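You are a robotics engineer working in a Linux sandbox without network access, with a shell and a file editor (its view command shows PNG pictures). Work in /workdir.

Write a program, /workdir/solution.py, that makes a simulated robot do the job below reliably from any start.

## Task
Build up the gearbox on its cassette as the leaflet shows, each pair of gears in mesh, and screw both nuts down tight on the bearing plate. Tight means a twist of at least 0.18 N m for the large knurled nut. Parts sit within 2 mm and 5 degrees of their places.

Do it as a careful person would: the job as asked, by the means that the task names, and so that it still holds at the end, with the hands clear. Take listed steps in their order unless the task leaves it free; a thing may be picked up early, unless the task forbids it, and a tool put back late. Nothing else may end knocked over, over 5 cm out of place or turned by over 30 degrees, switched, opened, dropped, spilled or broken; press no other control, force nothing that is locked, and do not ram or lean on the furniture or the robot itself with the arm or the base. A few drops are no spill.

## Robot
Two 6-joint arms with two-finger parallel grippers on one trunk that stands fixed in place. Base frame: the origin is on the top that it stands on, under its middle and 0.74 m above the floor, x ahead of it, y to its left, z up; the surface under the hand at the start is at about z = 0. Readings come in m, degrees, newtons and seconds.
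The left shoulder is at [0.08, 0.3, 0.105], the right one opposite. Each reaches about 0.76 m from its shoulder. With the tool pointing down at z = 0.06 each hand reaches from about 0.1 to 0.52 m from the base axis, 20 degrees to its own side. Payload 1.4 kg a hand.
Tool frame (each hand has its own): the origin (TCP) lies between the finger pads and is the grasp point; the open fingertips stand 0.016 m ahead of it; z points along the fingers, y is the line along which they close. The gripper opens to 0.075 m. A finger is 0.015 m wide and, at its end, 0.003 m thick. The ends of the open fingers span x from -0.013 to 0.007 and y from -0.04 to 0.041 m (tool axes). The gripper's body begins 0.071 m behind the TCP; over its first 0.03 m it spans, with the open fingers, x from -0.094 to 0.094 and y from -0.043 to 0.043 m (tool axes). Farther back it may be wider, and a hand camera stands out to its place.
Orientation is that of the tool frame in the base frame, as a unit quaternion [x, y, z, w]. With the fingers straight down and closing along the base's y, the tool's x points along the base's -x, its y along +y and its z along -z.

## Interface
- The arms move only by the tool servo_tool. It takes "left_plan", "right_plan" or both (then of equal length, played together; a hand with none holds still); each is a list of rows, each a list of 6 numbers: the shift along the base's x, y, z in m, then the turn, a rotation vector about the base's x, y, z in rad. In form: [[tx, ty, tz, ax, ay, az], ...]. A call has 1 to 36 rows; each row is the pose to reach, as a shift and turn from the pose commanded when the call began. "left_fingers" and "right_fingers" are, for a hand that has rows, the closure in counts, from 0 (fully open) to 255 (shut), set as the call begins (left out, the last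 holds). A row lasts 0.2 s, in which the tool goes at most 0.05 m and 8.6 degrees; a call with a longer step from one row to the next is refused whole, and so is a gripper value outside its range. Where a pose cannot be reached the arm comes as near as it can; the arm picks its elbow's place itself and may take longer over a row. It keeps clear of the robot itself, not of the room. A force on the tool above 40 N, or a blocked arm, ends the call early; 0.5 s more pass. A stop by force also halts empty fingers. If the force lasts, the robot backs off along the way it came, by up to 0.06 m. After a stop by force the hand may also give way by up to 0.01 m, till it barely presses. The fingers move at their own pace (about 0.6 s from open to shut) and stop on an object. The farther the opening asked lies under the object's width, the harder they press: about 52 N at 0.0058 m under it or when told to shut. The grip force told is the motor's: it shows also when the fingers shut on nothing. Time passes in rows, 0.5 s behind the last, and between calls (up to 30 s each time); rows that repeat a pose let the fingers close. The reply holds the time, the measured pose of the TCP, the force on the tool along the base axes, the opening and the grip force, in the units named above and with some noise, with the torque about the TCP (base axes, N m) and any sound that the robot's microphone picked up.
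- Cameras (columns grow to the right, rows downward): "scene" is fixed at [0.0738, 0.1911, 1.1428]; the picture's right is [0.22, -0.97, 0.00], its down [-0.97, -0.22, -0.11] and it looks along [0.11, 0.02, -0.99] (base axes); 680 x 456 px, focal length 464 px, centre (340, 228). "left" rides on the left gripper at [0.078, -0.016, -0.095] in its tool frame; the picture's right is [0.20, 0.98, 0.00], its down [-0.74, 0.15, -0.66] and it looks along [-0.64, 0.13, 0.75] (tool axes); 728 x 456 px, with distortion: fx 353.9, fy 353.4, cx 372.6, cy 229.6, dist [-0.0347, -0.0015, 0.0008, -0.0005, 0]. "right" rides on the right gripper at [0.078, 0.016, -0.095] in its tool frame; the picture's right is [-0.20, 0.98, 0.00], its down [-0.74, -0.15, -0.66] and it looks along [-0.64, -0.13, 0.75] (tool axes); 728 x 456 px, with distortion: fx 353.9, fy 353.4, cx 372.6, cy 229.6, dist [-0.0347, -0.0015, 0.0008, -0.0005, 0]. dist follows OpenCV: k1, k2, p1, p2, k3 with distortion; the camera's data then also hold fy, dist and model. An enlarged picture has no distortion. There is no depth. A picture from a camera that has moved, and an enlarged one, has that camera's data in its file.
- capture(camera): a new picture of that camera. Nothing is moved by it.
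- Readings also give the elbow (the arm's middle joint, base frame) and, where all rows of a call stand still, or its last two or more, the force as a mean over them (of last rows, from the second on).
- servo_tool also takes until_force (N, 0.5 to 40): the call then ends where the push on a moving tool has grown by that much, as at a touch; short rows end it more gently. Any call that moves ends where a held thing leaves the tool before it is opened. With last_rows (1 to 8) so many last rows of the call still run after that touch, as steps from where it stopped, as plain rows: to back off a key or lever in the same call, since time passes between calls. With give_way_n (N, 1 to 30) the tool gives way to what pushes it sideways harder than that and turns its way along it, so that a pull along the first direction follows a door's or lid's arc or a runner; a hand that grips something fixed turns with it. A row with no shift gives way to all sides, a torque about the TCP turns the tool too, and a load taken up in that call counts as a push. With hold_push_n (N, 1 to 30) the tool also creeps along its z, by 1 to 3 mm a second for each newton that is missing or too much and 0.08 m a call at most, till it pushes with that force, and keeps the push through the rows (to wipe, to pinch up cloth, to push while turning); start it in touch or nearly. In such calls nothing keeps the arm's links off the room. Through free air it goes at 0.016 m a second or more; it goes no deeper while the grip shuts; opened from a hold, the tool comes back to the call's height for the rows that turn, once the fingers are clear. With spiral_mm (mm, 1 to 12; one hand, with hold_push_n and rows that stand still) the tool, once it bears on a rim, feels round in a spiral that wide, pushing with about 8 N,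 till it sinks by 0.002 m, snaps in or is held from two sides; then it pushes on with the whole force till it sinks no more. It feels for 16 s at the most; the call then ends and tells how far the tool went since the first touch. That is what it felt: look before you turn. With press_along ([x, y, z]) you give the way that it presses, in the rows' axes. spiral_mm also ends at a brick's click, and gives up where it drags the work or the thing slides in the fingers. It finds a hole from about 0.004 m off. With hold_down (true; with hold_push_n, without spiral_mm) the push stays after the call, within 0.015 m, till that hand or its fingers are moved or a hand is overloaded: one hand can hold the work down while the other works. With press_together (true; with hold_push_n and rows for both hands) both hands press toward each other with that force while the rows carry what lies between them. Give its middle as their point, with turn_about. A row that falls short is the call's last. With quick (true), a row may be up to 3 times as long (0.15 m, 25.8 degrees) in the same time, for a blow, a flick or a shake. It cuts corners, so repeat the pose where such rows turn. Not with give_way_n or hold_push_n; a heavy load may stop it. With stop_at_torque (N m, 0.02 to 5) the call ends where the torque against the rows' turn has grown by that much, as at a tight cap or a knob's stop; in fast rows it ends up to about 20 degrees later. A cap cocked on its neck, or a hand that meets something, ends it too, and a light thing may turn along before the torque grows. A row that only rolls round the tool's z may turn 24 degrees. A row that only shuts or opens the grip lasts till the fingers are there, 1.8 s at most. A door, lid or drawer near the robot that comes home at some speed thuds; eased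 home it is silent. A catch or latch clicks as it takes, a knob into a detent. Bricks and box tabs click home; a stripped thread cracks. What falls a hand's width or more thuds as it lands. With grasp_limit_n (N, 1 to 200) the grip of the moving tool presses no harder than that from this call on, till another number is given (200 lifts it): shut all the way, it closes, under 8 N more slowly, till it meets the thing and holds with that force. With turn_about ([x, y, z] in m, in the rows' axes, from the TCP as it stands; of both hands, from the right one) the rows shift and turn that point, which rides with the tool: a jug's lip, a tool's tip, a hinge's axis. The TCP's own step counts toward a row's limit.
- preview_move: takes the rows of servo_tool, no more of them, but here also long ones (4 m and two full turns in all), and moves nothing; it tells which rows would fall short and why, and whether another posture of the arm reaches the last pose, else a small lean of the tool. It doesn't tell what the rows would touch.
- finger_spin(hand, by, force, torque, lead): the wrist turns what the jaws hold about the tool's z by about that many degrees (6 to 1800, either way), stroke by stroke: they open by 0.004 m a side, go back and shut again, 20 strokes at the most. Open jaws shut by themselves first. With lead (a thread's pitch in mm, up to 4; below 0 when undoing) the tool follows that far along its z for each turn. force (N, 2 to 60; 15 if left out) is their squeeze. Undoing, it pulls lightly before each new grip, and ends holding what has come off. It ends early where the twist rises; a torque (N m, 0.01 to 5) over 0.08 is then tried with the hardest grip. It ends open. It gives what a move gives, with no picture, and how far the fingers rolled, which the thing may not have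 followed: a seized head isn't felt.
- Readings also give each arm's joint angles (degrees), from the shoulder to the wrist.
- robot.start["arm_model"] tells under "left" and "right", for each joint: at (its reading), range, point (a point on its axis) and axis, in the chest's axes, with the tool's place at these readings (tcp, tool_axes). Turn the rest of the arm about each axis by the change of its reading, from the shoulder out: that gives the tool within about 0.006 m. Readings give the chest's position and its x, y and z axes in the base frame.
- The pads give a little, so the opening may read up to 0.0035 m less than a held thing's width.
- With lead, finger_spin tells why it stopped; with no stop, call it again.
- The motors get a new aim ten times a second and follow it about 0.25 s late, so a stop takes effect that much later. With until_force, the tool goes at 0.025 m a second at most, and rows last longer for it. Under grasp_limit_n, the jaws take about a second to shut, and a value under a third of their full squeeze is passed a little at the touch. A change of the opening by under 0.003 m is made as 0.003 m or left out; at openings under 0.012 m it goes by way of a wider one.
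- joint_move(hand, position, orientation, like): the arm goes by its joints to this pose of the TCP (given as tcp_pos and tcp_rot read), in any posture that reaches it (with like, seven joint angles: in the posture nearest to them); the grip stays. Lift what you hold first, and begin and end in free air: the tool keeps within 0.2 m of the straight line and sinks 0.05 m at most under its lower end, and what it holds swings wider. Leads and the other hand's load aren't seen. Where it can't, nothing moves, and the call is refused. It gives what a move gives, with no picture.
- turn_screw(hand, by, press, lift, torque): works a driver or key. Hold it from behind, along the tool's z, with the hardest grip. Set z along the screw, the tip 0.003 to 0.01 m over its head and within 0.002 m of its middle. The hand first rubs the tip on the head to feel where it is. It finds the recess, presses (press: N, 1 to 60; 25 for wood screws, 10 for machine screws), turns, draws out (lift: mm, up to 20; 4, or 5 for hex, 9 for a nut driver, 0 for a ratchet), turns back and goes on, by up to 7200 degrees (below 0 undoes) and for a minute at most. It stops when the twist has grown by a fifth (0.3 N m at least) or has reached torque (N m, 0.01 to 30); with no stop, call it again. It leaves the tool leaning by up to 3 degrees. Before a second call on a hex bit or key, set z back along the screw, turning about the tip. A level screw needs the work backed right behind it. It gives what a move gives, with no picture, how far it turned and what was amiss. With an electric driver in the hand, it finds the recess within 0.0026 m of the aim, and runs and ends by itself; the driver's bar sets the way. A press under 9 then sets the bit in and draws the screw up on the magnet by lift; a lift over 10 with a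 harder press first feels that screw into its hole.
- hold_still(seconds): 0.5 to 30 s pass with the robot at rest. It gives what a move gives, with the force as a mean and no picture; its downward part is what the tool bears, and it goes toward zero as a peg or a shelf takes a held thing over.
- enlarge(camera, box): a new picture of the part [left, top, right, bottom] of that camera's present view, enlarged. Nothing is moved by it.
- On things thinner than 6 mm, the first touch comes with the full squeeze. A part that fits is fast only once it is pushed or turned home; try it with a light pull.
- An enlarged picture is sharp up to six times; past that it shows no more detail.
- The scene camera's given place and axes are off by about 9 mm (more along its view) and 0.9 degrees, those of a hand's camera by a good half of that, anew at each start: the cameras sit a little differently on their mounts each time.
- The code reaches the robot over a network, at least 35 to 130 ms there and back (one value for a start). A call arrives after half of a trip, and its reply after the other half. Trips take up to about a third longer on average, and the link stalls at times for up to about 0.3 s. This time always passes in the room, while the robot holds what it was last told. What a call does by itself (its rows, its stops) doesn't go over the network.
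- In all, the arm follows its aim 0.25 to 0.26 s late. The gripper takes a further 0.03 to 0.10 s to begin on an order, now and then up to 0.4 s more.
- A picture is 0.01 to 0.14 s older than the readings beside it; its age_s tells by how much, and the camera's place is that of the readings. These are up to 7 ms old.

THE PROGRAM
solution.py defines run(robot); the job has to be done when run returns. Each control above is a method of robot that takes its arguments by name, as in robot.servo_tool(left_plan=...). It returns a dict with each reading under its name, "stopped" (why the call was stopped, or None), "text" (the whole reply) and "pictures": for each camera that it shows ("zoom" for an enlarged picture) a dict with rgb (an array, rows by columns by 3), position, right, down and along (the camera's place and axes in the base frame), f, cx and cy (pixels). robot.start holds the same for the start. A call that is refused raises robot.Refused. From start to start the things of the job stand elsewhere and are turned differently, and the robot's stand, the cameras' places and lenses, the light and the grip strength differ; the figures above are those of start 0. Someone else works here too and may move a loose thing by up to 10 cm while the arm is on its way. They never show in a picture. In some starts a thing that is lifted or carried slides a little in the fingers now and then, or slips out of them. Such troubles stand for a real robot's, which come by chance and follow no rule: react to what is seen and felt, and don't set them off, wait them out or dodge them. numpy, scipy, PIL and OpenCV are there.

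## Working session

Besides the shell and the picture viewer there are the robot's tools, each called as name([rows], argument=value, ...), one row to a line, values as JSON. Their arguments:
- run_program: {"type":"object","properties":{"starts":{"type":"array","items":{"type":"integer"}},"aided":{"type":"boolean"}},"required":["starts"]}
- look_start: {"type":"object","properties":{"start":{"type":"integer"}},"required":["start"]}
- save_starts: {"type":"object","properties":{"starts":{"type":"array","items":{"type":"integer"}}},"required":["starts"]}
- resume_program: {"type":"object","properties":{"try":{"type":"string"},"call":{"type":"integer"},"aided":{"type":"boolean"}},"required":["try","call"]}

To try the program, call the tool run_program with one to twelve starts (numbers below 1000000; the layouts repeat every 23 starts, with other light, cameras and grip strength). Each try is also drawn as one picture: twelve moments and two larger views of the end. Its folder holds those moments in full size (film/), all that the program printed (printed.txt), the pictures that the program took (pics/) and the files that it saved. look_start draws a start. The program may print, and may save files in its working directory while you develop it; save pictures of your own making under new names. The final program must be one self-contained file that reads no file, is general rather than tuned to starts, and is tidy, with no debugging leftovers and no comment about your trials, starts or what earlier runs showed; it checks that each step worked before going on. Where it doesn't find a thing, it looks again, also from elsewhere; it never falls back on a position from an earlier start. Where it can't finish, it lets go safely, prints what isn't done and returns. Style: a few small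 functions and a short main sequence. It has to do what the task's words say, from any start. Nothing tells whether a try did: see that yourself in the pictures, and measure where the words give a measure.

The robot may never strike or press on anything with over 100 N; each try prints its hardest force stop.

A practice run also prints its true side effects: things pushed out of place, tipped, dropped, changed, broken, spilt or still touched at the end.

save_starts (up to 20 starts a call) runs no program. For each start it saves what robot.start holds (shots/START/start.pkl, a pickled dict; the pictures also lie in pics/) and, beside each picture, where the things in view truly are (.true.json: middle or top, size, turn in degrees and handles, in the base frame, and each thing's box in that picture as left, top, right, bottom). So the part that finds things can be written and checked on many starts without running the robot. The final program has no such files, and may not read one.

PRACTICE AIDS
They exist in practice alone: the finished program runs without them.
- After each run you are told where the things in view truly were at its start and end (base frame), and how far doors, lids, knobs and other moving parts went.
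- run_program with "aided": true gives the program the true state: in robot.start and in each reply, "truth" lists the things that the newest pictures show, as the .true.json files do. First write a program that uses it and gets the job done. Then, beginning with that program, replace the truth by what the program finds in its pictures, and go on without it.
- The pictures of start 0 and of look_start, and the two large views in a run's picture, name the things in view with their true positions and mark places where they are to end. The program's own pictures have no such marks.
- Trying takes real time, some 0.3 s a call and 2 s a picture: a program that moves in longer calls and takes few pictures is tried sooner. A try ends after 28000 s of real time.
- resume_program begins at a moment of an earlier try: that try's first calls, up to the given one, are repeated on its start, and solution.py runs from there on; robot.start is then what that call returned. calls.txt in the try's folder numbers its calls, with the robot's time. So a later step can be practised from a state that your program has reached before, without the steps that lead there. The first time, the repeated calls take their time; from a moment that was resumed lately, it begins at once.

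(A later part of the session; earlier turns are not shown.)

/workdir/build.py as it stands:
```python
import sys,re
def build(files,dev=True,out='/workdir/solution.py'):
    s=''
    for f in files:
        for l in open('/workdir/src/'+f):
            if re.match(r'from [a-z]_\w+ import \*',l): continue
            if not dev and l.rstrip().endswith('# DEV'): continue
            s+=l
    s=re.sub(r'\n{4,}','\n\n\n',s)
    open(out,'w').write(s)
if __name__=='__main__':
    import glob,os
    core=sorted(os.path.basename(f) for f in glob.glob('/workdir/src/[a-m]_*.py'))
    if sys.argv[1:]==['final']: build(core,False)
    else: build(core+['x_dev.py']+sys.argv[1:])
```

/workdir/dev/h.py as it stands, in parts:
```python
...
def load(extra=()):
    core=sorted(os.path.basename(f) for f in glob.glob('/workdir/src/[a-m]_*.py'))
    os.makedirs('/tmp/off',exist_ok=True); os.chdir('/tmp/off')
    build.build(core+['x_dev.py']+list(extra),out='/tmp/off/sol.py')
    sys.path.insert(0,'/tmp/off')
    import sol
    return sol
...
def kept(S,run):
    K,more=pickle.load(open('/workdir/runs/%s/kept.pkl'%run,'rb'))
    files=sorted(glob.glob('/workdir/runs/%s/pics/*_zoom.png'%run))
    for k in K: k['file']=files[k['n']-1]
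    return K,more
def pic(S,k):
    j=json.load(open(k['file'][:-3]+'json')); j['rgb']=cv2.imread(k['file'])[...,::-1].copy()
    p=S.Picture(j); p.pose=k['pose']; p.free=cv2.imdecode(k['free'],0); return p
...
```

```bash
cd /workdir && cat src/d_arm.py src/e_plan.py
```

```text
from c_parts import *


# ---------------------------------------------------------------- the arm

FINGER_BALLS = [(3.5, 14.5, 1.5), (-4.5, 14.5, 1.5), (3, 7, 2.2), (-11, 7, 2), (2, -2, 3), (-18, -2, 2.5), (1, -11, 4),
                (-12, -11, 4), (-26, -11, 3), (-1, -20, 6), (-17, -20, 5), (-34, -20, 3), (-3, -30, 8), (-22, -30, 7),
                (-43, -30, 4), (-5, -40, 10), (-28, -40, 9), (-54, -40, 5), (-6, -55, 13), (-30, -55, 13),
                (-55, -57, 12), (-80, -59, 11)]
HAND_BALLS = ([(x, y, -68, 10) for x in np.linspace(-84, -4, 7) for y in np.linspace(-33, 33, 6)]
              + [(-44, 0, z, 36) for z in (-105, -135, -165)] + [(x, 0, -105, 16) for x in (10, 40)])
TIPS, HAND = 8, 2 * len(FINGER_BALLS)  # where the fingertips and the fingers end in Arm.balls
DRAG = np.array([.16, .42, .24, .24, .26, .24]) * DEG  # how far friction holds each joint behind its command


class Setback(Exception):
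    """A step did not work; it may be tried again."""


class Arm:
    """One arm. Poses are true poses of the fingers, by the arm's calibration."""

    SPREAD = np.r_[[.04] * 6, [.008] * 6, .002, .002, .002, .006, .006, .006, .008, .008, .004, .015, .015, .01]

    def __init__(self, robot, name):
        self.robot, self.name, self.side = robot, name, 1 if name == 'left' else -1
        self.errors = np.zeros(24)  # joint offsets, joint sag, the hand's pose, the stand's pose
        self.sightings = []  # of the cassette: posture, its pose in the camera's frame, weights
        self.load = None  # the held part and its pose in the tool frame
        self.mishaps = []  # postures at which the present step has failed
        self.verdicts = {}  # what the robot has said about postures near its body
        self.read(robot.start)
        self.aim, self.goal, self.lead, self.trim = self.reading, self.q, np.zeros(6), np.zeros(6)
        self.given_mount = self.mount = inv(self.reading) @ Picture(robot.start['pictures'][name]).pose

    def read(self, reply):
        turn = Rotation.from_quat(reply[self.name + '_tcp_rot']).as_matrix()
        self.reading = pose(turn, reply[self.name + '_tcp_pos'])
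        self.q = inverse(self.side, self.reading)
        self.width, self.force = reply[self.name + '_grip_width'], np.array(reply[self.name + '_ft_force'])
        self.reply = reply
        return reply

    def tool(self, q=None, errors=None):
        q, e = self.q if q is None else q, self.errors if errors is None else errors
        bent = q + e[:6] + e[6:12] * weight_torques(q)
        return nudge(np.eye(4), e[18:]) @ forward(self.side, bent) @ nudge(np.eye(4), e[12:18])

    def joints(self, T):
        e = self.errors
        bent = inverse(self.side, inv(nudge(np.eye(4), e[18:])) @ T @ inv(nudge(np.eye(4), e[12:18])))
        q = bent - e[:6]
        for _ in range(2):
            q = bent - e[:6] - e[6:12] * weight_torques(q)
        return q

    def ill_luck(self, q):
        """What it costs to try a posture again that is like those that have failed."""
        return 2 * sum(norm(q - mishap) < 25 * DEG for mishap in self.mishaps)

    def allowed(self, q):
        """Whether the robot lets the hand go to this posture, and a little lower, without meeting its own body."""
        balls, key = self.balls(q, .04), tuple(q.round(3))
        if key not in self.verdicts and (STAND.distance(balls[:, :3]) - balls[:, 3]).min() < .05:
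            rows = [delta(raised(forward(self.side, q), -.004), self.aim).tolist()]
            self.verdicts[key] = 'no clear posture' not in self.robot.preview_move(**{self.name + '_plan': rows})['text']
        return self.verdicts.get(key, True)

    def play(self, postures, opening=None, **options):
        """Run through joint postures, each joint led by its friction; gives the reason for a stop, or None."""
        if opening is not None:
            options[self.name + '_fingers'] = int(np.clip(255 * (1 - opening / .075), 0, 255))
        poses = [self.aim]
        for q in postures:
            moving = abs(q - self.goal) > .06 * DEG
            self.lead = np.where(moving, np.sign(q - self.goal) * DRAG, self.lead)
            self.goal = np.where(moving, q, self.goal)
            poses += line(poses[-1], forward(self.side, q + self.lead + self.trim), .045, .14)
        del poses[0]
        while poses:
            rows = list(takewhile(lambda row: norm(row[3:]) < 3, [delta(T, self.aim).tolist() for T in poses[:36]]))
            try:
                reply = self.read(self.robot.servo_tool(**{self.name + '_plan': rows}, **options))
            except self.robot.Refused:
                self.relax()
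                raise
            self.aim, poses = poses[len(rows) - 1], poses[len(rows):]
            trace(self, options)  # DEV
            if 'out of reach' in reply['text']:
                self.relax()
                raise Setback('the %s arm could not reach' % self.name)
            if reply['stopped']:
                self.relax()
                return reply['stopped']

    def relax(self):
        """Command the pose that the hand has got to."""
        self.aim, self.goal, self.lead, self.trim = self.reading, self.q, np.zeros(6), np.zeros(6)
        self.read(self.robot.joint_move(hand=self.name, position=self.aim[:3, 3].tolist(),
                                        orientation=Rotation.from_matrix(self.aim[:3, :3]).as_quat().tolist(),
                                        like=list(self.reply[self.name + '_joint angles'])))
        trace(self, 'relax')  # DEV

    def follow(self, poses, opening=None, **options):
        return self.play([self.joints(T) for T in poses], opening, **options)

    def go(self, T, step=.012, **options):
        return self.follow(line(self.tool(self.goal), T, step), **options)

    def wait(self, rows=2, opening=None):
        return self.play([self.goal] * rows, opening)

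    def settle(self, T, heights=(.008, .004)):
        """Come down to T in small steps, trimming the command by what each step misses."""
        for h in (*heights, 0, 0, 0):
            X = raised(T, h)
            if self.follow(line(self.tool(self.goal), X, .006) + [X]):
                raise Setback('the %s hand met something' % self.name)
            miss = delta(self.tool(), X)
            log('   miss', mmdeg(miss))  # DEV
            if h == 0 and norm(miss[:2]) < .0009 and abs(miss[2]) < .0012:
                break
            self.trim = (self.trim + .8 * (self.goal - self.q)).clip(-DEG, DEG)
            self.lead = self.lead * (self.lead * (self.goal - self.q) > 0)
        self.lead = np.zeros(6)

    def look(self, at=None, size=0, screens=()):
        """A picture from the hand's camera: all of its view, or a field of that size round a point."""
        box, T = [0, 0, 728, 456], self.tool()
        if at is not None:
            X = apply(inv(T @ self.mount), at)
            half = np.clip(177 * size / X[2], 38, 228) * np.array([1.596, 1])
            middle = np.clip(354 * X[:2] / X[2] + [372.6, 229.6], half, [728, 456] - half)
            box = [int(v) for v in (*(middle - half), *(middle + half))]
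        picture = Picture(self.robot.enlarge(camera=self.name, box=box)['pictures']['zoom'])
        picture.pose, picture.screens = T @ self.mount, list(screens)
        for finger in both_fingers(np.vstack([FINGER, FINGER_BACK]), self.width):
            for piece in (finger[:5], finger[[0, 4, 5, 6, 7, 8, 9]], PALM):
                picture.blank(apply(T, piece * MM))
        keep(self, picture, at, size)  # DEV
        return picture

    def find_mount(self):
        """Measure how the camera sits on the hand, from the outline of the fingers."""
        picture = Picture(self.robot.enlarge(camera=self.name, box=[0, 0, 728, 456])['pictures']['zoom'])
        keep(self, picture, None, 0)  # DEV
        picture.pose, fingers = self.given_mount, Shape(paths=both_fingers(FINGER, self.width), step=.4)
        moves = lattice((.016, .016, .008), .001) * [1, 1, 2] @ picture.pose[:3, :3].T
        W = slide([picture], fingers, [np.eye(4)], moves)
        W, _, score = fit([picture], fingers, W, [.01] * 3 + [.008] * 3, (3, 2, 1.5, 1, 1))
        log('mount', self.name, round(score, 2), mmdeg(delta(W, np.eye(4)))); show('mount', picture, (fingers, W))  # DEV
        self.mount = inv(W) @ self.given_mount if score > .5 else self.given_mount

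    def balls(self, q, opening):
        """Fingertips, fingers, hand and arm as balls (x, y, z, r), in that order."""
        T = self.tool(q)
        wrist = T @ pose(rot([0, 0, -q[5]]) @ rot([-q[4], 0, 0]), -TCP)
        fingers = [(x, side * (opening / MM / 2 + r), z, r) for x, z, r in FINGER_BALLS for side in (1, -1)]
        hand = np.array(fingers + HAND_BALLS + [(78, -16 * self.side, -103, 24)]) * MM
        motor = np.array([(-40, 0, 0, 40), (-72, 0, 0, 42), (0, 0, -74, 45)]) * MM
        elbow = apply(flat(.06, .3 * self.side, .105, q[0]), UPPER * np.array([np.sin(q[1]), 0, np.cos(q[1])]))
        links = np.linspace(apply(wrist, motor[2, :3]), elbow, 5)[1:]
        return np.c_[np.vstack([apply(T, hand[:, :3]), apply(wrist, motor[:, :3]), links]),
                     np.r_[hand[:, 3], motor[:, 3], [.05] * 4]]
from d_arm import *


# ---------------------------------------------------------------- planning

LEANS = np.array([0, 10, -10, 20, -20, 30, -30, 40, -40, 50]) * DEG
RAISING_LEANS = np.array([-65, -70, -60, -75, -55]) * DEG  # to stand up a shaft that lies on its side
ASIDE = np.array([0, -4, 4, -8, 8, -15, 15, -22, 22, -30, 30]) * DEG  # from the mean tilt of a tumbled part
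REGRIP_BY, RELEASE_BY, MESH_TWIST = .014, .006, 11 * DEG
PARK = np.array([0, -36, 80, 40, 0, 0]) * DEG
DICE = np.random.default_rng(0)


def cheapest(options):
    return min(options, key=lambda option: option[0])


def gaps(balls, things):
    """Each ball's distance from the nearest of the things."""
    P = balls[..., :3].reshape(-1, 3)
    near = np.min([shape.distance(apply(inv(W), P)) for shape, W in things], axis=0)
    return near.reshape(balls.shape[:-1]) - balls[..., 3]


def folded(arm, q):
    """Whether the wrist comes too near the base's axis, or the hand's camera too near the upper arm."""
    T = inv(flat(.06, .3 * arm.side, .105, q[0])) @ forward(arm.side, q)
    camera = (inv(pose(rot([0, q[1], 0]), (.02, 0, 0))) @ T @ arm.given_mount)[:3, 3]
    return apply(T, -TCP)[0] < .04 or norm(camera - [0, 0, np.clip(camera[2], 0, UPPER)]) < .07


def spun(W, yaw):
    return W @ flat(0, 0, 0, yaw)


def grasp(part, lean, yaw=0):
    """The tool's pose in the part's frame, with the fingertips at the part's grip height."""
    R = rot([0, 0, yaw]) @ rot([0, np.pi - lean, 0])
    pad = np.array([-.5, 0, 12]) * MM
    under = 0 if part.tumbled else .004 * np.cos(lean) + .0055 * abs(np.sin(lean))
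    return pose(R, [part.shape.middle()[0], 0, part.tip + under] - R @ pad)


def free_yaws(shape, W):
    """The turns about its own axis under which a part at W is as good to grasp."""
    return [0] if len(shape.boxes) else [0, np.pi] if abs(W[2, 2]) < .9 else np.arange(0, 360, 8) * DEG


class Stop:
    """Where the hand comes straight down to, with a part or for it, and the room that it needs there."""

    def __init__(self, part, W, taking=False, placed=False):
        clear = (part.shape.hull() @ W[2, :3]).max() - part.tip * W[2, 2] + .012
        self.pose, self.opening, self.placed = W, part.opening() if taking else part.width + RELEASE_BY, placed
        self.lift = max(.035, clear, (part.entry + .012) * placed)
        self.swing = [-MESH_TWIST, MESH_TWIST] if placed and 'gear' in part.name else []
        self.yaws, self.leans = free_yaws(part.shape, W), LEANS


def best_yaw(arm, part, stop, G, things):
    """The cheapest turn of a part at a stop under which the arm can reach the grasp G: (cost, yaw)."""
    ranked, best = [], (np.inf, None)
    for yaw in stop.yaws:
        postures = [arm.joints(raised(spun(stop.pose, yaw) @ G, h)) for h in (0, stop.lift)]
        room = min(map(slack, postures))
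        if room > 2.5 * DEG and not any(folded(arm, q) for q in postures):
            cost = .3 * abs(postures[0][5]) + max(0, 1 - room / (12 * DEG)) + arm.ill_luck(postures[1])
            ranked.append((cost, yaw, postures))
    for cost, yaw, postures in sorted(ranked, key=lambda entry: entry[0]):
        if cost > best[0]:
            break
        swung = [arm.joints(spun(stop.pose, yaw + turn) @ G) for turn in stop.swing]
        sweep = np.linspace(*(arm.balls(q, stop.opening) for q in postures), int(stop.lift / .012) + 2)
        free = gaps(np.array([*sweep, *(arm.balls(q, part.width) for q in swung)]), things)
        own = gaps(sweep[0, HAND:], [(part.shape, stop.pose)]).min()
        tips, gap = free[:, :TIPS].min(), min(free[:, TIPS:].min(), own)
        if min(tips, gap) > -.003 and all(slack(q) > DEG for q in swung):
            cost += 3 * max(0, 1 - gap / .012) ** 2 + max(0, 1 - tips / .005) + 10 * (tips < -.001 or gap < .002)
            if cost < best[0] and arm.allowed(postures[0]):
                best = cost, yaw
    return best


def plan_carry(arm, part, start, end, things):
    """How the arm best takes a part from one stop to another: (cost, grasp, the part's yaw at the start)."""
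    best, leans = (np.inf, None, None), [(lean, (lean / (25 * DEG)) ** 2) for lean in end.leans]
    if not (upright(start.pose) and upright(end.pose)):
        halfway = np.outer((tilt_of(start.pose) + tilt_of(end.pose)) / 2 + ASIDE, [1, -1]).ravel()
        leans = [(lean, rank / 10) for rank, lean in enumerate(RAISING_LEANS if end.placed else halfway)]
    for lean, cost in leans:
        for G in [grasp(part, lean, yaw) for yaw in (0, np.pi)[:1 + len(part.shape.boxes)]]:
            put = cost + best_yaw(arm, part, end, G, things)[0] if cost < best[0] else np.inf
            if put < best[0]:
                take, yaw = best_yaw(arm, part, start, G, things)
                best = cheapest([best, (put + take, G, yaw)])
    return best


def plan_stroke(arm, nut, stop, things):
    """Restrict a nut's stop to the grasp that allows the widest clockwise stroke."""
    options = []
    for lean in LEANS:
        tools = [stop.pose @ grasp(nut, lean, yaw) for yaw in np.arange(60) * 6 * DEG]
        postures = [arm.joints(T) for T in tools]
        good = [slack(q) > 4 * DEG and not folded(arm, q) and gaps(arm.balls(q, .04), things)[TIPS:].min() > .003
                for q in postures]
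        for first in range(60):
            steps = next((n for n in range(26) if not good[first - n]), 26) - 1
            if steps > 5 and slack(arm.joints(raised(tools[first], stop.lift))) > 5 * DEG:
                rolls = postures[first][5] + postures[first - steps][5]
                cost = 25 / steps + (lean / (40 * DEG)) ** 2 + .02 * abs(rolls) + arm.ill_luck(postures[first])
                options.append((cost, lean, first, steps))
    if not options:
        raise Setback('the nut cannot be turned from here')
    _, lean, first, steps = cheapest(options)
    stop.leans, stop.yaws, stop.swing = [lean], [first * 6 * DEG], [-steps * 6 * DEG]


def joint_line(side, a, b):
    """Postures from a to b, near enough to each other for half a row each."""
    probe = [forward(side, q) for q in np.linspace(a, b, 9)]
    steps = np.array([delta(B, A) for A, B in zip(probe, probe[1:])])
    rows = 8 * max(norm(steps[:, :3], axis=1).max() / .016, norm(steps[:, 3:], axis=1).max() / .058)
    return list(np.linspace(a, b, int(rows) + 2)[1:])


def detour(arm, goal, boldness):
    """Random postures to pass on the way to the goal posture; with a boldness near 1 they lie far off the direct way."""
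    ups = [arm.joints(raised(arm.tool(q), min(1, 12 * boldness) * DICE.uniform(0, .14))) for q in (arm.goal, goal)]
    swerves = DICE.uniform([-.3, -.9, -.6, -.6, -.3, -.4], [.3, 0, .4, .3, .3, .4], (2, 6))
    a, b = ups + min(1, 5 * boldness) * DICE.random((2, 1)) * swerves
    return [a, *(np.r_[q[0], PARK[1:5], q[5]] for q in (a, b) if boldness > .67), b]


def route(arm, goal, opening, things):
    """Postures that lead to the goal posture, clear of the things and slower near them; a load goes low and level."""
    hull = apply(arm.load[1], arm.load[0].shape.hull()) if arm.load else np.zeros((0, 3))

    def survey(postures):
        balls = np.array([np.vstack([arm.balls(q, opening), np.c_[apply(arm.tool(q), hull), hull[:, 0] * 0 + MM]])
                          for q in postures])
        return balls[..., :3], gaps(balls, things)

    def clear(postures, margin):
        spots, free = survey(postures)
        for end, gap in ends:
            margin = np.minimum(margin, np.minimum(gap - .3 * abs(gap), .01) + .15 * norm(spots - end, axis=2))
        return (free >= margin).all() and not any(folded(arm, q) for q in postures[1:])

    def through(vias):
        stops = [arm.goal, *np.clip(vias, LOW + 2 * DEG, HIGH - 2 * DEG), goal]
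        return [q for a, b in zip(stops, stops[1:]) for q in joint_line(arm.side, a, b)]

    def risk(postures):
        return sum(abs(W[2, 3] - .04) + .05 * tilt_of(W) + .03 for W in (arm.tool(q) @ arm.load[1] for q in postures))

    ends = list(zip(*survey([arm.goal, goal])))
    for boldness in np.linspace(0, 1, 300):
        vias, margin = detour(arm, goal, boldness), .03 - .02 * boldness
        path = through(vias)
        if clear(path[::5], margin) and clear(path, margin):
            break
    else:
        raise Setback('no free way for the %s arm' % arm.name)
    for _ in range(150 if arm.load else 0):
        shifts = DICE.normal([0, 0, -.01, 0, 0, 0], [.03, .03, .02, .06, .06, .15], (len(vias), 6)) * DICE.random((len(vias), 1))
        moved = [arm.joints(nudge(arm.tool(q), shift)) for q, shift in zip(vias, shifts)]
        other = through(moved)
        if risk(other) < risk(path) and all(clear(other[::stride], min(margin, .02)) for stride in (5, 1)):
            vias, path = moved, other
    log('route', round(boldness * 300), len(path))  # DEV
    return [q for i, (q, gap) in enumerate(zip(path, survey(path)[1])) if i % 2 or gap.min() < .03]
```

```bash
cd /workdir && cat src/f_bench.py src/x_dev.py; cat dev/k2.py; cat dev/h.py
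```

```text
from e_plan import *


# ---------------------------------------------------------------- the bench

SIGHTINGS = 11
PARKED_ARM = Shape(boxes=[(-150, 100, -60, 60, 100, 620), (0, 320, -60, 60, 400, 660)])
CLUTTER = Shape(boxes=[(-100, 900, -1200, 1200, 0, 130)])  # whatever may stand where no one has looked yet
BACKDROP = Shape(boxes=[(-2400, 0, 0, 300, 0, 330)])  # where leaflets may stand


def clash(a, b):
    """Whether the middle of one of two things lies in the other one."""
    return any(shape.distance(apply(inv(W) @ V, other.middle()[None]))[0] < .002 for (shape, W), (other, V) in ((a, b), (b, a)))


class Bench:
    """The two arms, and what they have seen."""

    def __init__(self, robot):
        self.arms, self.busy = [Arm(robot, 'left'), Arm(robot, 'right')], None
        self.parts = parts_in_order()
        self.loose, self.assembly, self.cassette = list(self.parts), CASSETTE, None
        self.furniture, self.span, self.surveyed = [], [], False

    def solids(self, without=None):
        """The shapes and poses of all that has been found."""
        found = [(part.shape, part.pose) for part in self.loose if part is not without]
        return [(shape, W) for shape, W in found + [(self.assembly, self.cassette)] + self.furniture if W is not None]

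    def obstacles(self, arm, without=None, unseen=False):
        """All that an arm has to keep clear of; beyond the job's own things that may be anything."""
        unseen = unseen or not self.surveyed
        span = (self.span or [0]) + [part.pose[1, 3] for part in self.loose if part.pose is not None]
        wall, beyond = min(-.38, min(span) - .13, span[0] - .45 if unseen else 0), max(span) + .045
        limits = Shape(boxes=[(-900, 900, -2000, wall / MM, 0, 2000), (150, 900, beyond / MM, 2000, 0, 50)])
        things = [(shape, np.eye(4)) for shape in [TABLE, STAND, limits] + [CLUTTER] * unseen]
        things += [(PARKED_ARM, flat(0, -.3 * arm.side)),
                   (BACKDROP, flat(.44, -1.2 if unseen else beyond + .03, 0, -np.pi / 2) @ LEANING)]
        return things + self.solids(arm.load[0] if arm.load else without)

    def record(self, shape, W):
        """Note where a thing of this shape has been seen."""
        twins = [part for part in self.loose if part.shape is shape]
        self.furniture = [thing for thing in self.furniture if thing[0] is not BLOCK or not clash(thing, (shape, W))]
        if twins:
            min(twins, key=lambda part: .02 if part.pose is None else norm(delta(part.pose, W)[:2])).pose = W
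            self.span += [] if self.surveyed else [W[1, 3]]
        elif not any(clash(thing, (shape, W)) for thing in self.solids()):
            self.furniture.append((shape, W))

    def add(self, part):
        """From now on the part belongs to the assembly."""
        self.loose.remove(part)
        self.assembly = self.assembly.joined(part.shape, part.place[:3, 3])

    def travel(self, arm, goal, opening=None):
        """Bring an arm to a posture, with the other one parked."""
        if self.busy not in (arm, None):
            self.park()
        self.busy, arm.trim = arm, np.zeros(6)
        if arm.play(route(arm, goal, arm.width if opening is None else opening, self.obstacles(arm)) + [goal] * 2, opening):
            raise Setback('the %s arm was stopped on its way' % arm.name)

    def park(self):
        if self.busy:
            self.travel(self.busy, PARK)
        self.busy = None


def wake(arm):
    """Measure the camera's mount, then lift the hand out of its first pose and park the arm."""
    arm.find_mount()
    T, axis = arm.tool(), rot([0, 0, arm.q[0]]) @ [0, -1, 0]
    low, high = nudge(T, np.r_[0, 0, .025, .1 * axis]), nudge(T, np.r_[0, 0, .09, .35 * axis])
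    way = [arm.joints(X) for X in line(T, low, .01) + line(low, high)]
    back = np.r_[way[-1][0], PARK[1:]]
    arm.play(way + (joint_line(arm.side, way[-1], back) + joint_line(arm.side, back, PARK))[::2] + [PARK])


def outlooks(bench, arm, points, targets):
    """Random postures that face one of the targets, and how well each shows each of the points (0 to 1)."""
    postures, base = [], [.06, .3 * arm.side, 0]
    samples = DICE.uniform([0, -50, 45, 55, -55, -112], [0, 30, 140, 84, 55, 112], (5000, 6)) * DEG
    for q, target in zip(samples, DICE.choice(targets, len(samples)) - base):
        camera = arm.tool(q) @ arm.mount
        ray = camera[:3, :3] @ [DICE.uniform(-.6, .6), -.3, 1]
        spot = camera[:3, 3] - ray * camera[2, 3] / ray[2] - base
        q[0] = np.arctan2(target[1], target[0]) - np.arctan2(spot[1], spot[0])
        if ray[2] < -.75 and abs(norm(spot) - norm(target)) < .12 and slack(q) > 4 * DEG and not folded(arm, q):
            postures.append(q)
    cameras = np.reshape([arm.tool(q) @ arm.mount for q in postures], (-1, 4, 4))
    rays = points - cameras[:, None, :3, 3]
    x, y, z = np.einsum('cji,cpj->icp', cameras[:, :3, :3], rays)
    far = norm(rays, axis=2)
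    inside = (abs(x) < .9 * z) & (y > -.57 * z) & (y < np.minimum(.6 * abs(x) - .15 * z, .25 * z))
    return np.reshape(postures, (-1, 6)), inside * (3 * (-rays[..., 2] / far - .5)).clip(0, 1) * ((.85 - far) / .4).clip(0, 1)


def visit(bench, arm, postures, merits):
    """Go to the best of the postures that is clear of everything; gives its index."""
    things = bench.obstacles(arm, unseen=True)
    for i in np.argsort(-merits)[:(merits > 0).sum()]:
        if gaps(arm.balls(postures[i], 0), things).min() > .035:
            bench.travel(arm, postures[i], 0)
            return i
    raise Setback('no place to look from')


def table_cells(x0, x1, y0, y1):
    return lattice(((x1 - x0) / 2, (y1 - y0) / 2, 0), .03) + [(x0 + x1) / 2, (y0 + y1) / 2, 0]


# ---------------------------------------------------------------- the cassette and the calibration

def match_cassette(picture, shape, guesses, reach):
    W = slide([picture], shape, guesses, lattice((reach, reach, 0), .004), .004)
    return fit([picture], shape, W, [.02] * 3 + [.06] * 3, (14, 10, 7, 5, 3.5, 2.5, 1.7, 1.2, 1.2))


def greenness(picture, P):
    r, g, b = sample(picture.rgb, picture.pixels(P)[None])[0].astype(float).T
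    return ((g - r) / (g + r + 1)).max()


def spot_cassette(picture):
    """The cassette's pose, if the picture shows its dark red base, its edges and its green band; else None."""
    r, g, b = cv2.GaussianBlur(picture.rgb, (0, 0), 1).astype(float).transpose(2, 0, 1)
    red = picture.on_plane(np.argwhere((r > 1.35 * g) & (b > .75 * g) & (picture.free > 0))[::20, ::-1], 0)
    band = np.c_[np.full(12, POSTS[1]), np.zeros(12), np.linspace(70, 103, 12)] * MM
    for _ in range(3):
        if len(red) < 20:
            break
        near = norm(red[:, None] - red[::5], axis=2) < .1
        patch = near[:, near.sum(0).argmax()]
        middle, red = red[patch].mean(0), red[~patch]
        W, _, _ = match_cassette(picture, CASSETTE, [flat(*middle, yaw) for yaw in np.arange(0, 360, 10) * DEG], .05)
        for guess in (W, W @ flat(.008, 0, 0, np.pi)):
            W, _, score = match_cassette(picture, CASSETTE, [guess], 0)
            log('spot', round(score, 2), round(greenness(picture, apply(W, band)), 2), W[:3, 3], yaw_of(W) / DEG)  # DEV
            if score > .68 and greenness(picture, apply(W, band)) > .12:
                return W


def find_cassette(bench):
    """Look over the table, with each hand in turn, till one sees the cassette; the nearer arm comes first."""
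    for arm in bench.arms * 3:
        cells = table_cells(.15, .45, *sorted([-.06 * arm.side, .48 * arm.side]))
        unseen = np.ones(len(cells))
        for _ in range(3):
            postures, views = outlooks(bench, arm, cells, cells)
            unseen *= 1 - .8 * views[visit(bench, arm, postures, views @ unseen)]
            W = spot_cassette(arm.look())
            if W is not None:
                bench.cassette, bench.span = flat(W[0, 3], W[1, 3], 0, yaw_of(W)), [W[1, 3]]
                bench.arms.sort(key=lambda arm: -arm.side * W[1, 3])
                return
    raise Setback('the cassette was not found')


def calibrate(bench, arm):
    """Look at the cassette from many postures, and fit the arm's errors to what is seen."""
    tried, pictures = [PARK], []
    while len(arm.sightings) < SIGHTINGS:
        if len(tried) > 25:
            raise Setback('the %s arm could not be calibrated' % arm.name)
        postures, views = outlooks(bench, arm, apply(bench.cassette, CASSETTE.hull()[::9]), [bench.cassette[:3, 3]])
        novelty = norm((postures[:, None] - tried) * [1.5, 2, 1.5, 1, 1.2, .5], axis=2).min(1)
        tried.append(postures[visit(bench, arm, postures, ((views > 0).mean(1) > .7) * views.mean(1) * novelty)])
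        pictures.append((arm.q, arm.look()))
        W, _, _ = match_cassette(pictures[-1][1], bench.assembly, [bench.cassette], .05 if len(arm.sightings) < 4 else .016)
        picture = arm.look(apply(W, CASSETTE.middle()), .22)
        W, info, score = fit([picture], bench.assembly, W, [.02] * 3 + [.06] * 3)
        log('sighting', round(score, 2), arm.q / DEG, mmdeg(delta(W, bench.cassette))); score < .6 and show('cal', picture, (bench.assembly, W))  # DEV
        if score > .55:
            doubt = inv(info + np.eye(6)) + np.diag([.0005] * 3 + [.003] * 3) ** 2
            arm.sightings.append((arm.q, inv(picture.pose) @ W, np.linalg.cholesky(inv(doubt)).T))
            solve_errors(bench, arm, move_cassette=arm is bench.arms[0])
    for q, picture in pictures:
        picture.pose = arm.tool(q) @ arm.mount
    return [picture for _, picture in pictures]


def solve_errors(bench, arm, move_cassette):
    """Least squares for the arm's errors; the first arm also tells where the cassette is."""
    def cassette(x):
        return bench.cassette @ flat(*x[24:26] * .01, 0, x[26] * .01) if move_cassette else bench.cassette

    def misfits(x):
        seen = [root @ delta(arm.tool(q, x[:24] * arm.SPREAD) @ arm.mount @ W, cassette(x)) for q, W, root in arm.sightings]
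        return np.concatenate([x[:24], x[24:] / 20, *seen])

    x = least_squares(misfits, np.r_[arm.errors / arm.SPREAD, 0, 0, 0], loss='soft_l1', f_scale=2, ftol=1e-3).x
    log('  solved', np.sqrt((misfits(x)[27:] ** 2).mean()).round(2), x[:24].round(1))  # DEV
    arm.errors, bench.cassette = x[:24] * arm.SPREAD, cassette(x)
from d_arm import *
import pickle, time
np.set_printoptions(precision=2, suppress=True, linewidth=170)
LOGF = open('log.txt', 'w')
def log(*a):
    print(*a, file=LOGF); LOGF.flush()
def say(*a):
    print(*a); log(*a)
def trace(arm, options=None):
    r = arm.reply
    extra = [l for l in r['text'].split('\n') if not l.startswith(('left_', 'right_', 'chest', 't:', 'truth', 'left joints', 'right joints'))]
    log('  t%.1f' % r['t'], arm.name[0], arm.tool()[:3, 3] * 1e3, 'err', mmdeg(delta(arm.reading, arm.aim)), 'F', arm.force, 'w%.1f' % (arm.width * 1e3),
        'g', r[arm.name + '_grip_force'], options or '', ' | '.join(extra)[:400])
def mmdeg(d): return np.r_[d[:3] * 1e3, d[3:] / DEG]
SHOTS = [0]
def show(tag, picture, *items):
    im = picture.rgb[..., ::-1].copy(); im[picture.free == 0] //= 2
    for k, (shape, W) in enumerate(items):
        for p in picture.edges(shape, W)[1]: cv2.circle(im, (int(round(p[0])), int(round(p[1]))), 1, [(0, 255, 0), (255, 255, 0), (255, 0, 255)][k % 3], -1)
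    SHOTS[0] += 1; cv2.putText(im, '%d %s' % (SHOTS[0], tag), (6, 20), 0, .6, (0, 255, 255), 2)
    cv2.imwrite('v%03d_%s.jpg' % (SHOTS[0], tag.replace(' ', '_')), im)
KEPT = []
TAG = ['']
def keep(arm, picture, at, size):
    KEPT.append(dict(n=len(KEPT) + 1, tag=TAG[0], arm=arm.name, q=arm.q, width=arm.width, pose=picture.pose, at=at, size=size, free=cv2.imencode('.png', picture.free)[1]))
    picture.n = len(KEPT)
def dump(name='kept.pkl', **more):
    pickle.dump((KEPT, more), open(name, 'wb'))
def NAMES(shape):
    for n in ('BEARING', 'INPUT_SHAFT', 'OUTPUT_SHAFT', 'PLATE', 'NUT', 'BLOCK'):
        if globals()[n] is shape: return n
    return shape.marks[0][1] + ('IN' if shape.round[0, 2] < .013 else 'OUT')
class Counted:
    def __init__(s, robot): s.r, s.calls, s.start, s.Refused = robot, 0, robot.start, robot.Refused
    def __getattr__(s, name):
        def call(**kw):
            s.calls += 1; return getattr(s.r, name)(**kw)
        return call
def _named():
    return {id(v): k for k, v in globals().items() if isinstance(v, Shape) or (isinstance(v, type) and k in ('Shape', 'Part', 'Arm', 'Bench', 'Stop', 'Picture'))}
def checkpoint(bench, name):
    robot = bench.arms[0].robot; names = _named(); names[id(robot)] = 'ROBOT'
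    class P(pickle.Pickler):
        def persistent_id(s, o): return names.get(id(o))
    for a in bench.arms: a.reply = {k: v for k, v in a.reply.items() if k != 'pictures'}
    with open('state_%d.pkl' % robot.calls, 'wb') as f: P(f).dump(bench)
    log('=====', name, 'call', robot.calls, 't', max(a.reply['t'] for a in bench.arms), 'cpu', round(time.process_time()))
    dump()
def restore(path, robot):
    class U(pickle.Unpickler):
        def persistent_load(s, k): return robot if k == 'ROBOT' else globals()[k]
    return U(open(path, 'rb')).load()
def resumed(robot):
    run, call, steps = open('/workdir/resume.txt').read().split()
    bench = restore('/workdir/runs/%s/state_%s.pkl' % (run, call), robot); robot.calls = int(call)
    try:
        for _ in range(int(steps)):
            if bench.loose: mount(bench, bench.loose[0])
    except Setback as why: say('STOPPED', why)
    checkpoint(bench, 'END')
def spy(arm):
    if 'truth' not in arm.robot.start: return ''
    r = arm.robot.r.capture(camera=arm.name); arm.robot.calls += 1
    return [(t['centre'][2], t['yaw']) for t in r['truth'] if 'nut' in t['name']]
def mount(bench, part):
    insist(bench, part.name, advance, part); bench.add(part)
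# flow test with a perfect fake robot and blind vision
from k1 import *
from scipy.spatial.transform import Rotation as Ro
img=cv2.imread('/workdir/start0/pics/000_left.png')[:453,:,::-1].copy()
class Rob:
    class Refused(Exception): pass
    def __init__(s,k):
        s.start=Fake(k).start; s.r=dict(s.start); s.r.update(text='',stopped=None); s.calls=0; s.n=0; s.rows=0
        s.T={n:S.forward(sd,S.PARK) for n,sd in (('left',1),('right',-1))}; s.w={'left':0,'right':0}
    def rep(s):
        s.calls+=1
        for n,T in s.T.items():
            s.r[n+'_tcp_pos']=list(T[:3,3]); s.r[n+'_tcp_rot']=list(Ro.from_matrix(T[:3,:3]).as_quat()); s.r[n+'_grip_width']=s.w[n]
        s.r['t']=s.rows*.2+s.calls*.6
        return dict(s.r)
    def servo_tool(s,**k):
        s.r['stopped']=None
        for n in s.T:
            if n+'_plan' in k:
                rows=np.array(k[n+'_plan']); s.rows+=len(rows); assert 0<len(rows)<=36
                P=[s.T[n]]+[S.nudge(s.T[n],r) for r in rows]
                for A,B in zip(P,P[1:]):
                    d=S.delta(B,A); assert norm(d[:3])<.05 and norm(d[3:])<8.6*DEG,d
                s.T[n]=P[-1]
                if n+'_fingers' in k: s.w[n]=.075*(1-k[n+'_fingers']/255) or (s.part.width-.001 if s.part else 0)
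                if 'stop_at_torque' in k:
                    s.n+=1
                    if s.n%13==0: s.r['stopped']='torque'; s.r[n+'_torque']=[0,0,.4]
        return s.rep()
    def preview_move(s,**k): return dict(text='')
    def joint_move(s,**k): s.r['stopped']=None; return s.rep()
    def enlarge(s,**k):
        s.calls+=1
        return dict(pictures=dict(zoom=dict(rgb=img,f=354,cx=364,cy=226,right=[1,0,0],down=[0,1,0],along=[0,0,1],position=[0,0,0])))
k=int(sys.argv[1]); b=truth_bench(k); R=Rob(k); R.part=None
for a in b.arms: a.robot=R; a.read(R.rep()); a.aim=a.reading; a.goal=a.q
b.busy=b.arms[0]
if len(sys.argv)>2:
    b.loose[0].pose=None; b.loose[1].pose=None
    for sv in (False,True): b.surveyed=sv; S.search(b,b.loose,None if not sv else np.array([.3,.1,0]))
    sys.exit()
real=S.fit,S.slide
def fit(p,sh,g,*a): real[0](p,sh,g,*a); return g,np.eye(6),.8
def slide(p,sh,ps,m,*a): real[1](p,sh,ps[:1],m,*a); return ps[len(ps)//2]@S.flat(0,0,0)
S.fit,S.slide,S.coloured=fit,slide,lambda *a:True
S.blobs=lambda *a:[]; S.spy=lambda *a:0; S.checkpoint=lambda *a:0
S.catch_thread=(lambda f:(lambda *a:f(*a) or True))(S.catch_thread)
for p in list(b.loose):
    if p.pose is None: b.add(p); continue
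    R.part=p; t0=time.time(); c0=R.calls; S.mount(b,p); print(p.name,R.calls-c0,round(R.r['t']),round(time.time()-t0,1),flush=True)
b.park()
import sys,os,pickle,time
sys.path.insert(0,'/workdir')
import build,glob
def load(extra=()):
    core=sorted(os.path.basename(f) for f in glob.glob('/workdir/src/[a-m]_*.py'))
    os.makedirs('/tmp/off',exist_ok=True); os.chdir('/tmp/off')
    build.build(core+['x_dev.py']+list(extra),out='/tmp/off/sol.py')
    sys.path.insert(0,'/tmp/off')
    import sol
    return sol
class Fake:
    def __init__(s,n): s.start=pickle.load(open('/workdir/shots/%d/start.pkl'%(n if n<40 else n%23),'rb'))
    def preview_move(s,**k): Fake.previews=getattr(Fake,'previews',0)+1; return dict(text='')
import cv2,json,numpy as np
def kept(S,run):
    K,more=pickle.load(open('/workdir/runs/%s/kept.pkl'%run,'rb'))
    files=sorted(glob.glob('/workdir/runs/%s/pics/*_zoom.png'%run))
    for k in K: k['file']=files[k['n']-1]
    return K,more
def pic(S,k):
    j=json.load(open(k['file'][:-3]+'json')); j['rgb']=cv2.imread(k['file'])[...,::-1].copy()
    p=S.Picture(j); p.pose=k['pose']; p.free=cv2.imdecode(k['free'],0); return p
RUNS=['028_start4','028_start16','029_start3','029_start8','029_start13','029_start21','029_start35','029_start38']
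TRUTH=pickle.load(open('/workdir/dev/truths.pkl','rb'))
def bench_of(S,run):
    K,more=kept(S,run); n=int(run.split('start')[1]); b=S.Bench(Fake(n)); b.cassette=more['K']
    for a,(e,m,s) in zip(b.arms,more['arms']): a.errors,a.mount,a.sightings=e,m,s
    arms={a.name:a for a in b.arms}
    for k in K: k['pose']=arms[k['arm']].tool(k['q'])@arms[k['arm']].mount
    return b,K,TRUTH[n%23]
def state(S,run,call=None):
    n=int(run.split('start')[1]); fs=sorted(glob.glob('/workdir/runs/%s/state_*.pkl'%run),key=lambda f:int(f.split('_')[-1][:-4]))
    return S.restore(fs[0] if call is None else '/workdir/runs/%s/state_%d.pkl'%(run,call),Fake(n))
```

```bash
cd /workdir && ls runs | grep 045; cat src/t_flip.py; for r in runs/045_*; do echo == $r; grep -n "options.*NUT', 96" $r/log.txt | head -12; done
```

```text
045_start0
045_start13
045_start20
045_start5
_release = release
def tumble(bench, part, tilt):
    global release
    arm = bench.arms[0]; part.tumbled = True; part.width, part.tip = part.grips[1]
    start, things = whereabouts(bench, part), bench.obstacles(arm, part); best = (np.inf, None, None, None)
    for n, W in zip(range(25), free_spots(bench, part)):
        stop = Stop(part, flat(W[0, 3], W[1, 3], 0, DICE.uniform(0, 6.3)) @ part.shape.lying(tilt * DEG))
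        best = cheapest([best, (*plan_carry(arm, part, start, stop, things), stop)])
        if best[0] < 2.5: break
    cost, G, yaw, stop = best; say('TUMBLE', part.name, tilt, round(cost, 1), stop and stop.pose[:2, 3].round(3))
    if cost > 9: return False
    def other(arm):
        part, H = arm.load; W = arm.tool() @ H
        if 'gear' not in part.name: return _release(arm)
        arm.play([arm.goal] * 4, 0, grasp_limit_n=6)
        arm.go(flat(*.25 * part.width * W[:2, 2], -.008) @ W @ inv(H), .003)
        _release(arm); arm.play([arm.goal], grasp_limit_n=200)
    release = other
    try: take(bench, arm, part, G, yaw); set_down(bench, arm, stop)
    finally: release = _release
    part.pose = flat(*apply(stop.pose, part.shape.middle())[:2], 0, np.arctan2(stop.pose[1, 2], stop.pose[0, 2])) @ flat(.005, 0) @ part.shape.rests[1] if tilt < 120 and 'gear' not in part.name else flat(*stop.pose[:2, 3]) @ part.shape.rests[2]
    part.forget = True; part.set_downs = 0
    return True
def run(robot):
    robot = Counted(robot); bench = Bench(robot)
    for arm in bench.arms: wake(arm)
    insist(bench, 'survey', survey)
    def near(p): return norm(p.pose[:2, 3] - [.06, .3 * bench.arms[0].side])
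    gears = sorted([p for p in bench.loose if 'gear' in p.name and p.pose is not None], key=lambda p: abs(near(p) - .3))
    for part, tilts in ((bench.loose[-1], [80]), (bench.loose[-2], [80, 160]), (gears[0], [90]), (gears[1], [90])):
        try:
            for tilt in tilts:
                if not tumble(bench, part, tilt): break
        except Setback as why:
            say('tumble failed', why); recover(bench)
    for part in [p for p in bench.loose if getattr(p, 'forget', 0)]:
        try:
            def right(bench, part):
                if part.pose is None: search(bench, [part], getattr(part, 'was', None)); say('FOUND', part.name, part.pose is not None and round(tilt_of(part.pose) / DEG))
                if part.pose is None: return True
                if upright(part.pose): return True
                part.was = part.pose[:3, 3]
                arm, G, yaw, stop = choose(bench, part); take(bench, arm, part, G, yaw); set_down(bench, arm, stop); part.was = stop.pose[:3, 3]
            part.was = part.pose[:3, 3] if part.pose is not None else None; part.pose = None
            insist(bench, part.name, right, part)
        except Setback as why: say('STOP', why)
    bench.park(); checkpoint(bench, 'END')
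== runs/045_start0
185:  options [('NUT', 96, 0.37), ('NUT', 0, 0.26), ('yellowIN', 0, 0.26), ('NUT', 180, 0.21)] 68
186:  options [('NUT', 96, 0.07), ('NUT', 180, 0.05), ('OUTPUT_SHAFT', 0, 0.04), ('NUT', 0, 0.04)] 69
187:  options [('redIN', 0, 0.27), ('BLOCK', 0, 0.26), ('NUT', 96, 0.25), ('NUT', 0, 0.25)] 70
188:  options [('NUT', 96, 0.57), ('BLOCK', 0, 0.53), ('OUTPUT_SHAFT', 0, 0.33), ('PLATE', 0, 0.29)] 71
199:  options [('NUT', 96, 0.3), ('NUT', 180, 0.27), ('NUT', 0, 0.25), ('OUTPUT_SHAFT', 0, 0.16)] 81
200:  options [('NUT', 96, 0.43), ('NUT', 180, 0.27), ('NUT', 0, 0.18), ('INPUT_SHAFT', 0, 0.18)] 82
201:  options [('BLOCK', 0, 0.43), ('NUT', 96, 0.41), ('NUT', 0, 0.36), ('yellowOUT', 0, 0.34)] 83
211:  options [('NUT', 96, 0.31), ('NUT', 180, 0.25), ('NUT', 0, 0.21), ('INPUT_SHAFT', 0, 0.17)] 93
221:  options [('NUT', 96, 0.77), ('BLOCK', 0, 0.51), ('NUT', 180, 0.31), ('INPUT_SHAFT', 0, 0.3)] 103
222:  options [('NUT', 96, 0.09), ('NUT', 0, 0.06), ('NUT', 180, 0.05), ('OUTPUT_SHAFT', 0, 0.05)] 104
235:  options [('NUT', 96, 0.42), ('NUT', 180, 0.23), ('NUT', 0, 0.23), ('OUTPUT_SHAFT', 0, 0.2)] 116
236:  options [('NUT', 96, 0.07), ('NUT', 0, 0.07), ('NUT', 180, 0.06), ('OUTPUT_SHAFT', 0, 0.06)] 117
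== runs/045_start13
462:  options [('NUT', 180, 0.08), ('NUT', 0, 0.06), ('NUT', 96, 0.04), ('OUTPUT_SHAFT', 0, 0.03)] 180
505:  options [('NUT', 96, 0.21), ('NUT', 0, 0.21), ('BEARING', 0, 0.2), ('yellowIN', 0, 0.2)] 191
515:  options [('NUT', 96, 0.47), ('NUT', 180, 0.26), ('NUT', 0, 0.23), ('yellowIN', 0, 0.21)] 201
526:  options [('NUT', 96, 0.26), ('OUTPUT_SHAFT', 0, 0.25), ('NUT', 180, 0.18), ('NUT', 0, 0.17)] 211
527:  options [('NUT', 96, 0.49), ('NUT', 0, 0.26), ('NUT', 180, 0.24), ('yellowIN', 0, 0.24)] 212
545:  options [('OUTPUT_SHAFT', 0, 0.21), ('NUT', 96, 0.21), ('NUT', 0, 0.16), ('NUT', 180, 0.12)] 231
557:  options [('NUT', 96, 0.39), ('OUTPUT_SHAFT', 0, 0.31), ('NUT', 0, 0.19), ('NUT', 180, 0.17)] 243
558:  options [('NUT', 96, 0.3), ('OUTPUT_SHAFT', 0, 0.23), ('INPUT_SHAFT', 0, 0.19), ('NUT', 180, 0.18)] 244
559:  options [('NUT', 96, 0.46), ('yellowIN', 0, 0.23), ('NUT', 180, 0.21), ('NUT', 0, 0.19)] 245
582:  options [('NUT', 96, 0.37), ('NUT', 180, 0.26), ('NUT', 0, 0.25), ('BEARING', 0, 0.21)] 266
593:  options [('OUTPUT_SHAFT', 0, 0.05), ('NUT', 180, 0.05), ('NUT', 0, 0.05), ('NUT', 96, 0.04)] 276
594:  options [('NUT', 96, 0.35), ('OUTPUT_SHAFT', 0, 0.24), ('INPUT_SHAFT', 0, 0.18), ('BEARING', 0, 0.17)] 277
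== runs/045_start20
177:  options [('NUT', 96, 0.45), ('NUT', 0, 0.2), ('BEARING', 0, 0.19), ('redIN', 0, 0.19)] 63
196:  options [('NUT', 96, 0.13), ('NUT', 0, 0.12), ('OUTPUT_SHAFT', 0, 0.12), ('yellowIN', 0, 0.12)] 83
197:  options [('NUT', 0, 0.29), ('NUT', 180, 0.27), ('NUT', 96, 0.22), ('OUTPUT_SHAFT', 0, 0.13)] 84
198:  options [('BLOCK', 0, 0.47), ('OUTPUT_SHAFT', 0, 0.34), ('INPUT_SHAFT', 0, 0.25), ('NUT', 96, 0.22)] 85
199:  options [('NUT', 96, 0.37), ('NUT', 180, 0.21), ('BEARING', 0, 0.2), ('NUT', 0, 0.17)] 86
200:  options [('NUT', 96, 0.1), ('NUT', 0, 0.06), ('OUTPUT_SHAFT', 0, 0.06), ('INPUT_SHAFT', 0, 0.05)] 87
210:  options [('NUT', 96, 0.47), ('NUT', 0, 0.23), ('BEARING', 0, 0.2), ('NUT', 180, 0.18)] 97
211:  options [('NUT', 96, 0.25), ('OUTPUT_SHAFT', 0, 0.17)] 98
229:  options [('NUT', 0, 0.05), ('NUT', 96, 0.05), ('NUT', 180, 0.04), ('OUTPUT_SHAFT', 0, 0.04)] 117
230:  options [('BLOCK', 0, 0.48), ('NUT', 96, 0.27), ('NUT', 180, 0.26), ('redOUT', 0, 0.24)] 118
231:  options [('NUT', 96, 0.6), ('BLOCK', 0, 0.51), ('INPUT_SHAFT', 0, 0.31), ('NUT', 180, 0.31)] 119
237:  options [('NUT', 96, 0.3), ('NUT', 180, 0.22), ('NUT', 0, 0.21), ('BEARING', 0, 0.19)] 123
== runs/045_start5
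206:  options [('NUT', 96, 0.06), ('NUT', 180, 0.03), ('OUTPUT_SHAFT', 0, 0.03), ('NUT', 0, 0.02)] 66
209:  options [('NUT', 96, 0.41), ('OUTPUT_SHAFT', 0, 0.15), ('PLATE', 0, 0.13), ('INPUT_SHAFT', 0, 0.13)] 69
301:  options [('NUT', 96, 0.18), ('NUT', 0, 0.18), ('INPUT_SHAFT', 0, 0.16), ('yellowIN', 0, 0.15)] 104
302:  options [('NUT', 96, 0.34), ('NUT', 180, 0.19), ('NUT', 0, 0.17), ('OUTPUT_SHAFT', 0, 0.06)] 105
305:  options [('NUT', 96, 0.49), ('NUT', 0, 0.29), ('BLOCK', 0, 0.25), ('NUT', 180, 0.25)] 107
306:  options [('NUT', 0, 0.05), ('NUT', 96, 0.04), ('NUT', 180, 0.03), ('OUTPUT_SHAFT', 0, 0.02)] 108
349:  options [('NUT', 96, 0.45), ('BEARING', 0, 0.41), ('yellowIN', 0, 0.4), ('NUT', 180, 0.4)] 116
350:  options [('NUT', 96, 0.43), ('NUT', 0, 0.2), ('redIN', 0, 0.19), ('yellowIN', 0, 0.19)] 117
351:  options [('BLOCK', 0, 0.38), ('NUT', 96, 0.28), ('redIN', 0, 0.28), ('NUT', 180, 0.25)] 118
352:  options [('NUT', 96, 0.07), ('OUTPUT_SHAFT', 0, 0.05), ('NUT', 0, 0.03), ('NUT', 180, 0.03)] 119
362:  options [('NUT', 96, 0.46), ('INPUT_SHAFT', 0, 0.19), ('OUTPUT_SHAFT', 0, 0.19), ('BLOCK', 0, 0.15)] 129
363:  options [('INPUT_SHAFT', 0, 0.18), ('NUT', 96, 0.17), ('NUT', 0, 0.17), ('OUTPUT_SHAFT', 0, 0.16)] 130
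```

```bash
cd /workdir/dev && time python3 k2.py 0 2>&1 | tail -20
```

```text
bearing 23 36 4.5
bearing 23 70 5.0
input shaft 23 99 2.0
output shaft 23 128 1.9
white output gear 28 170 4.6
yellow output gear 27 212 4.5
yellow input gear 27 251 3.8
red output gear 25 288 4.0
red input gear 25 326 4.1
blue output gear 24 358 3.2
blue input gear 24 393 5.6
plate 48 478 8.8
nut 94 697 5.5
nut 94 920 6.2
real	1m4.649s
user	1m3.429s
sys	0m0.639s
```

```bash
cd /workdir && cat mont.py; cat > dev/n1.py <<'E'
from h import *
S=load()
sel={'045_start0':[68,71,82,103,116],'045_start13':[201,212,245],'045_start20':[63,97,119,86],'045_start5':[69,107,117,129]}
ims=[]
for run,ns in sel.items():
    K,_=kept(S,run)
    for n in ns:
        k=K[n-1]; p=pic(S,k)
        ims.append(cv2.resize(p.rgb[...,::-1],(364,226)))
        cv2.putText(ims[-1],'%s %d'%(run[4:],n),(4,16),0,.5,(0,255,255),1)
cv2.imwrite('/workdir/view/n1.png',np.vstack([np.hstack(ims[i:i+4]) for i in range(0,16,4)]))
E
cd dev && python3 n1.py
```

```text
import cv2,numpy as np,sys
def montage(files,out,cols=3,scale=1.0,label=True):
    ims=[]
    for f in files:
        im=cv2.imread(f) if isinstance(f,str) else f.copy()
        if scale!=1: im=cv2.resize(im,None,fx=scale,fy=scale,interpolation=cv2.INTER_AREA if scale<1 else cv2.INTER_CUBIC)
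        if label and isinstance(f,str): cv2.putText(im,f.split('/')[-1][:-4],(5,15),0,0.5,(0,255,0),1)
        ims.append(im)
    h=max(i.shape[0] for i in ims); w=max(i.shape[1] for i in ims)
    rows=(len(ims)+cols-1)//cols
    m=np.zeros((rows*h,cols*w,3),np.uint8)
    for i,im in enumerate(ims): m[i//cols*h:i//cols*h+im.shape[0],i%cols*w:i%cols*w+im.shape[1]]=im
    cv2.imwrite(out,m)
if __name__=='__main__':
    montage(sys.argv[4:],sys.argv[1],int(sys.argv[2]),float(sys.argv[3]))
```

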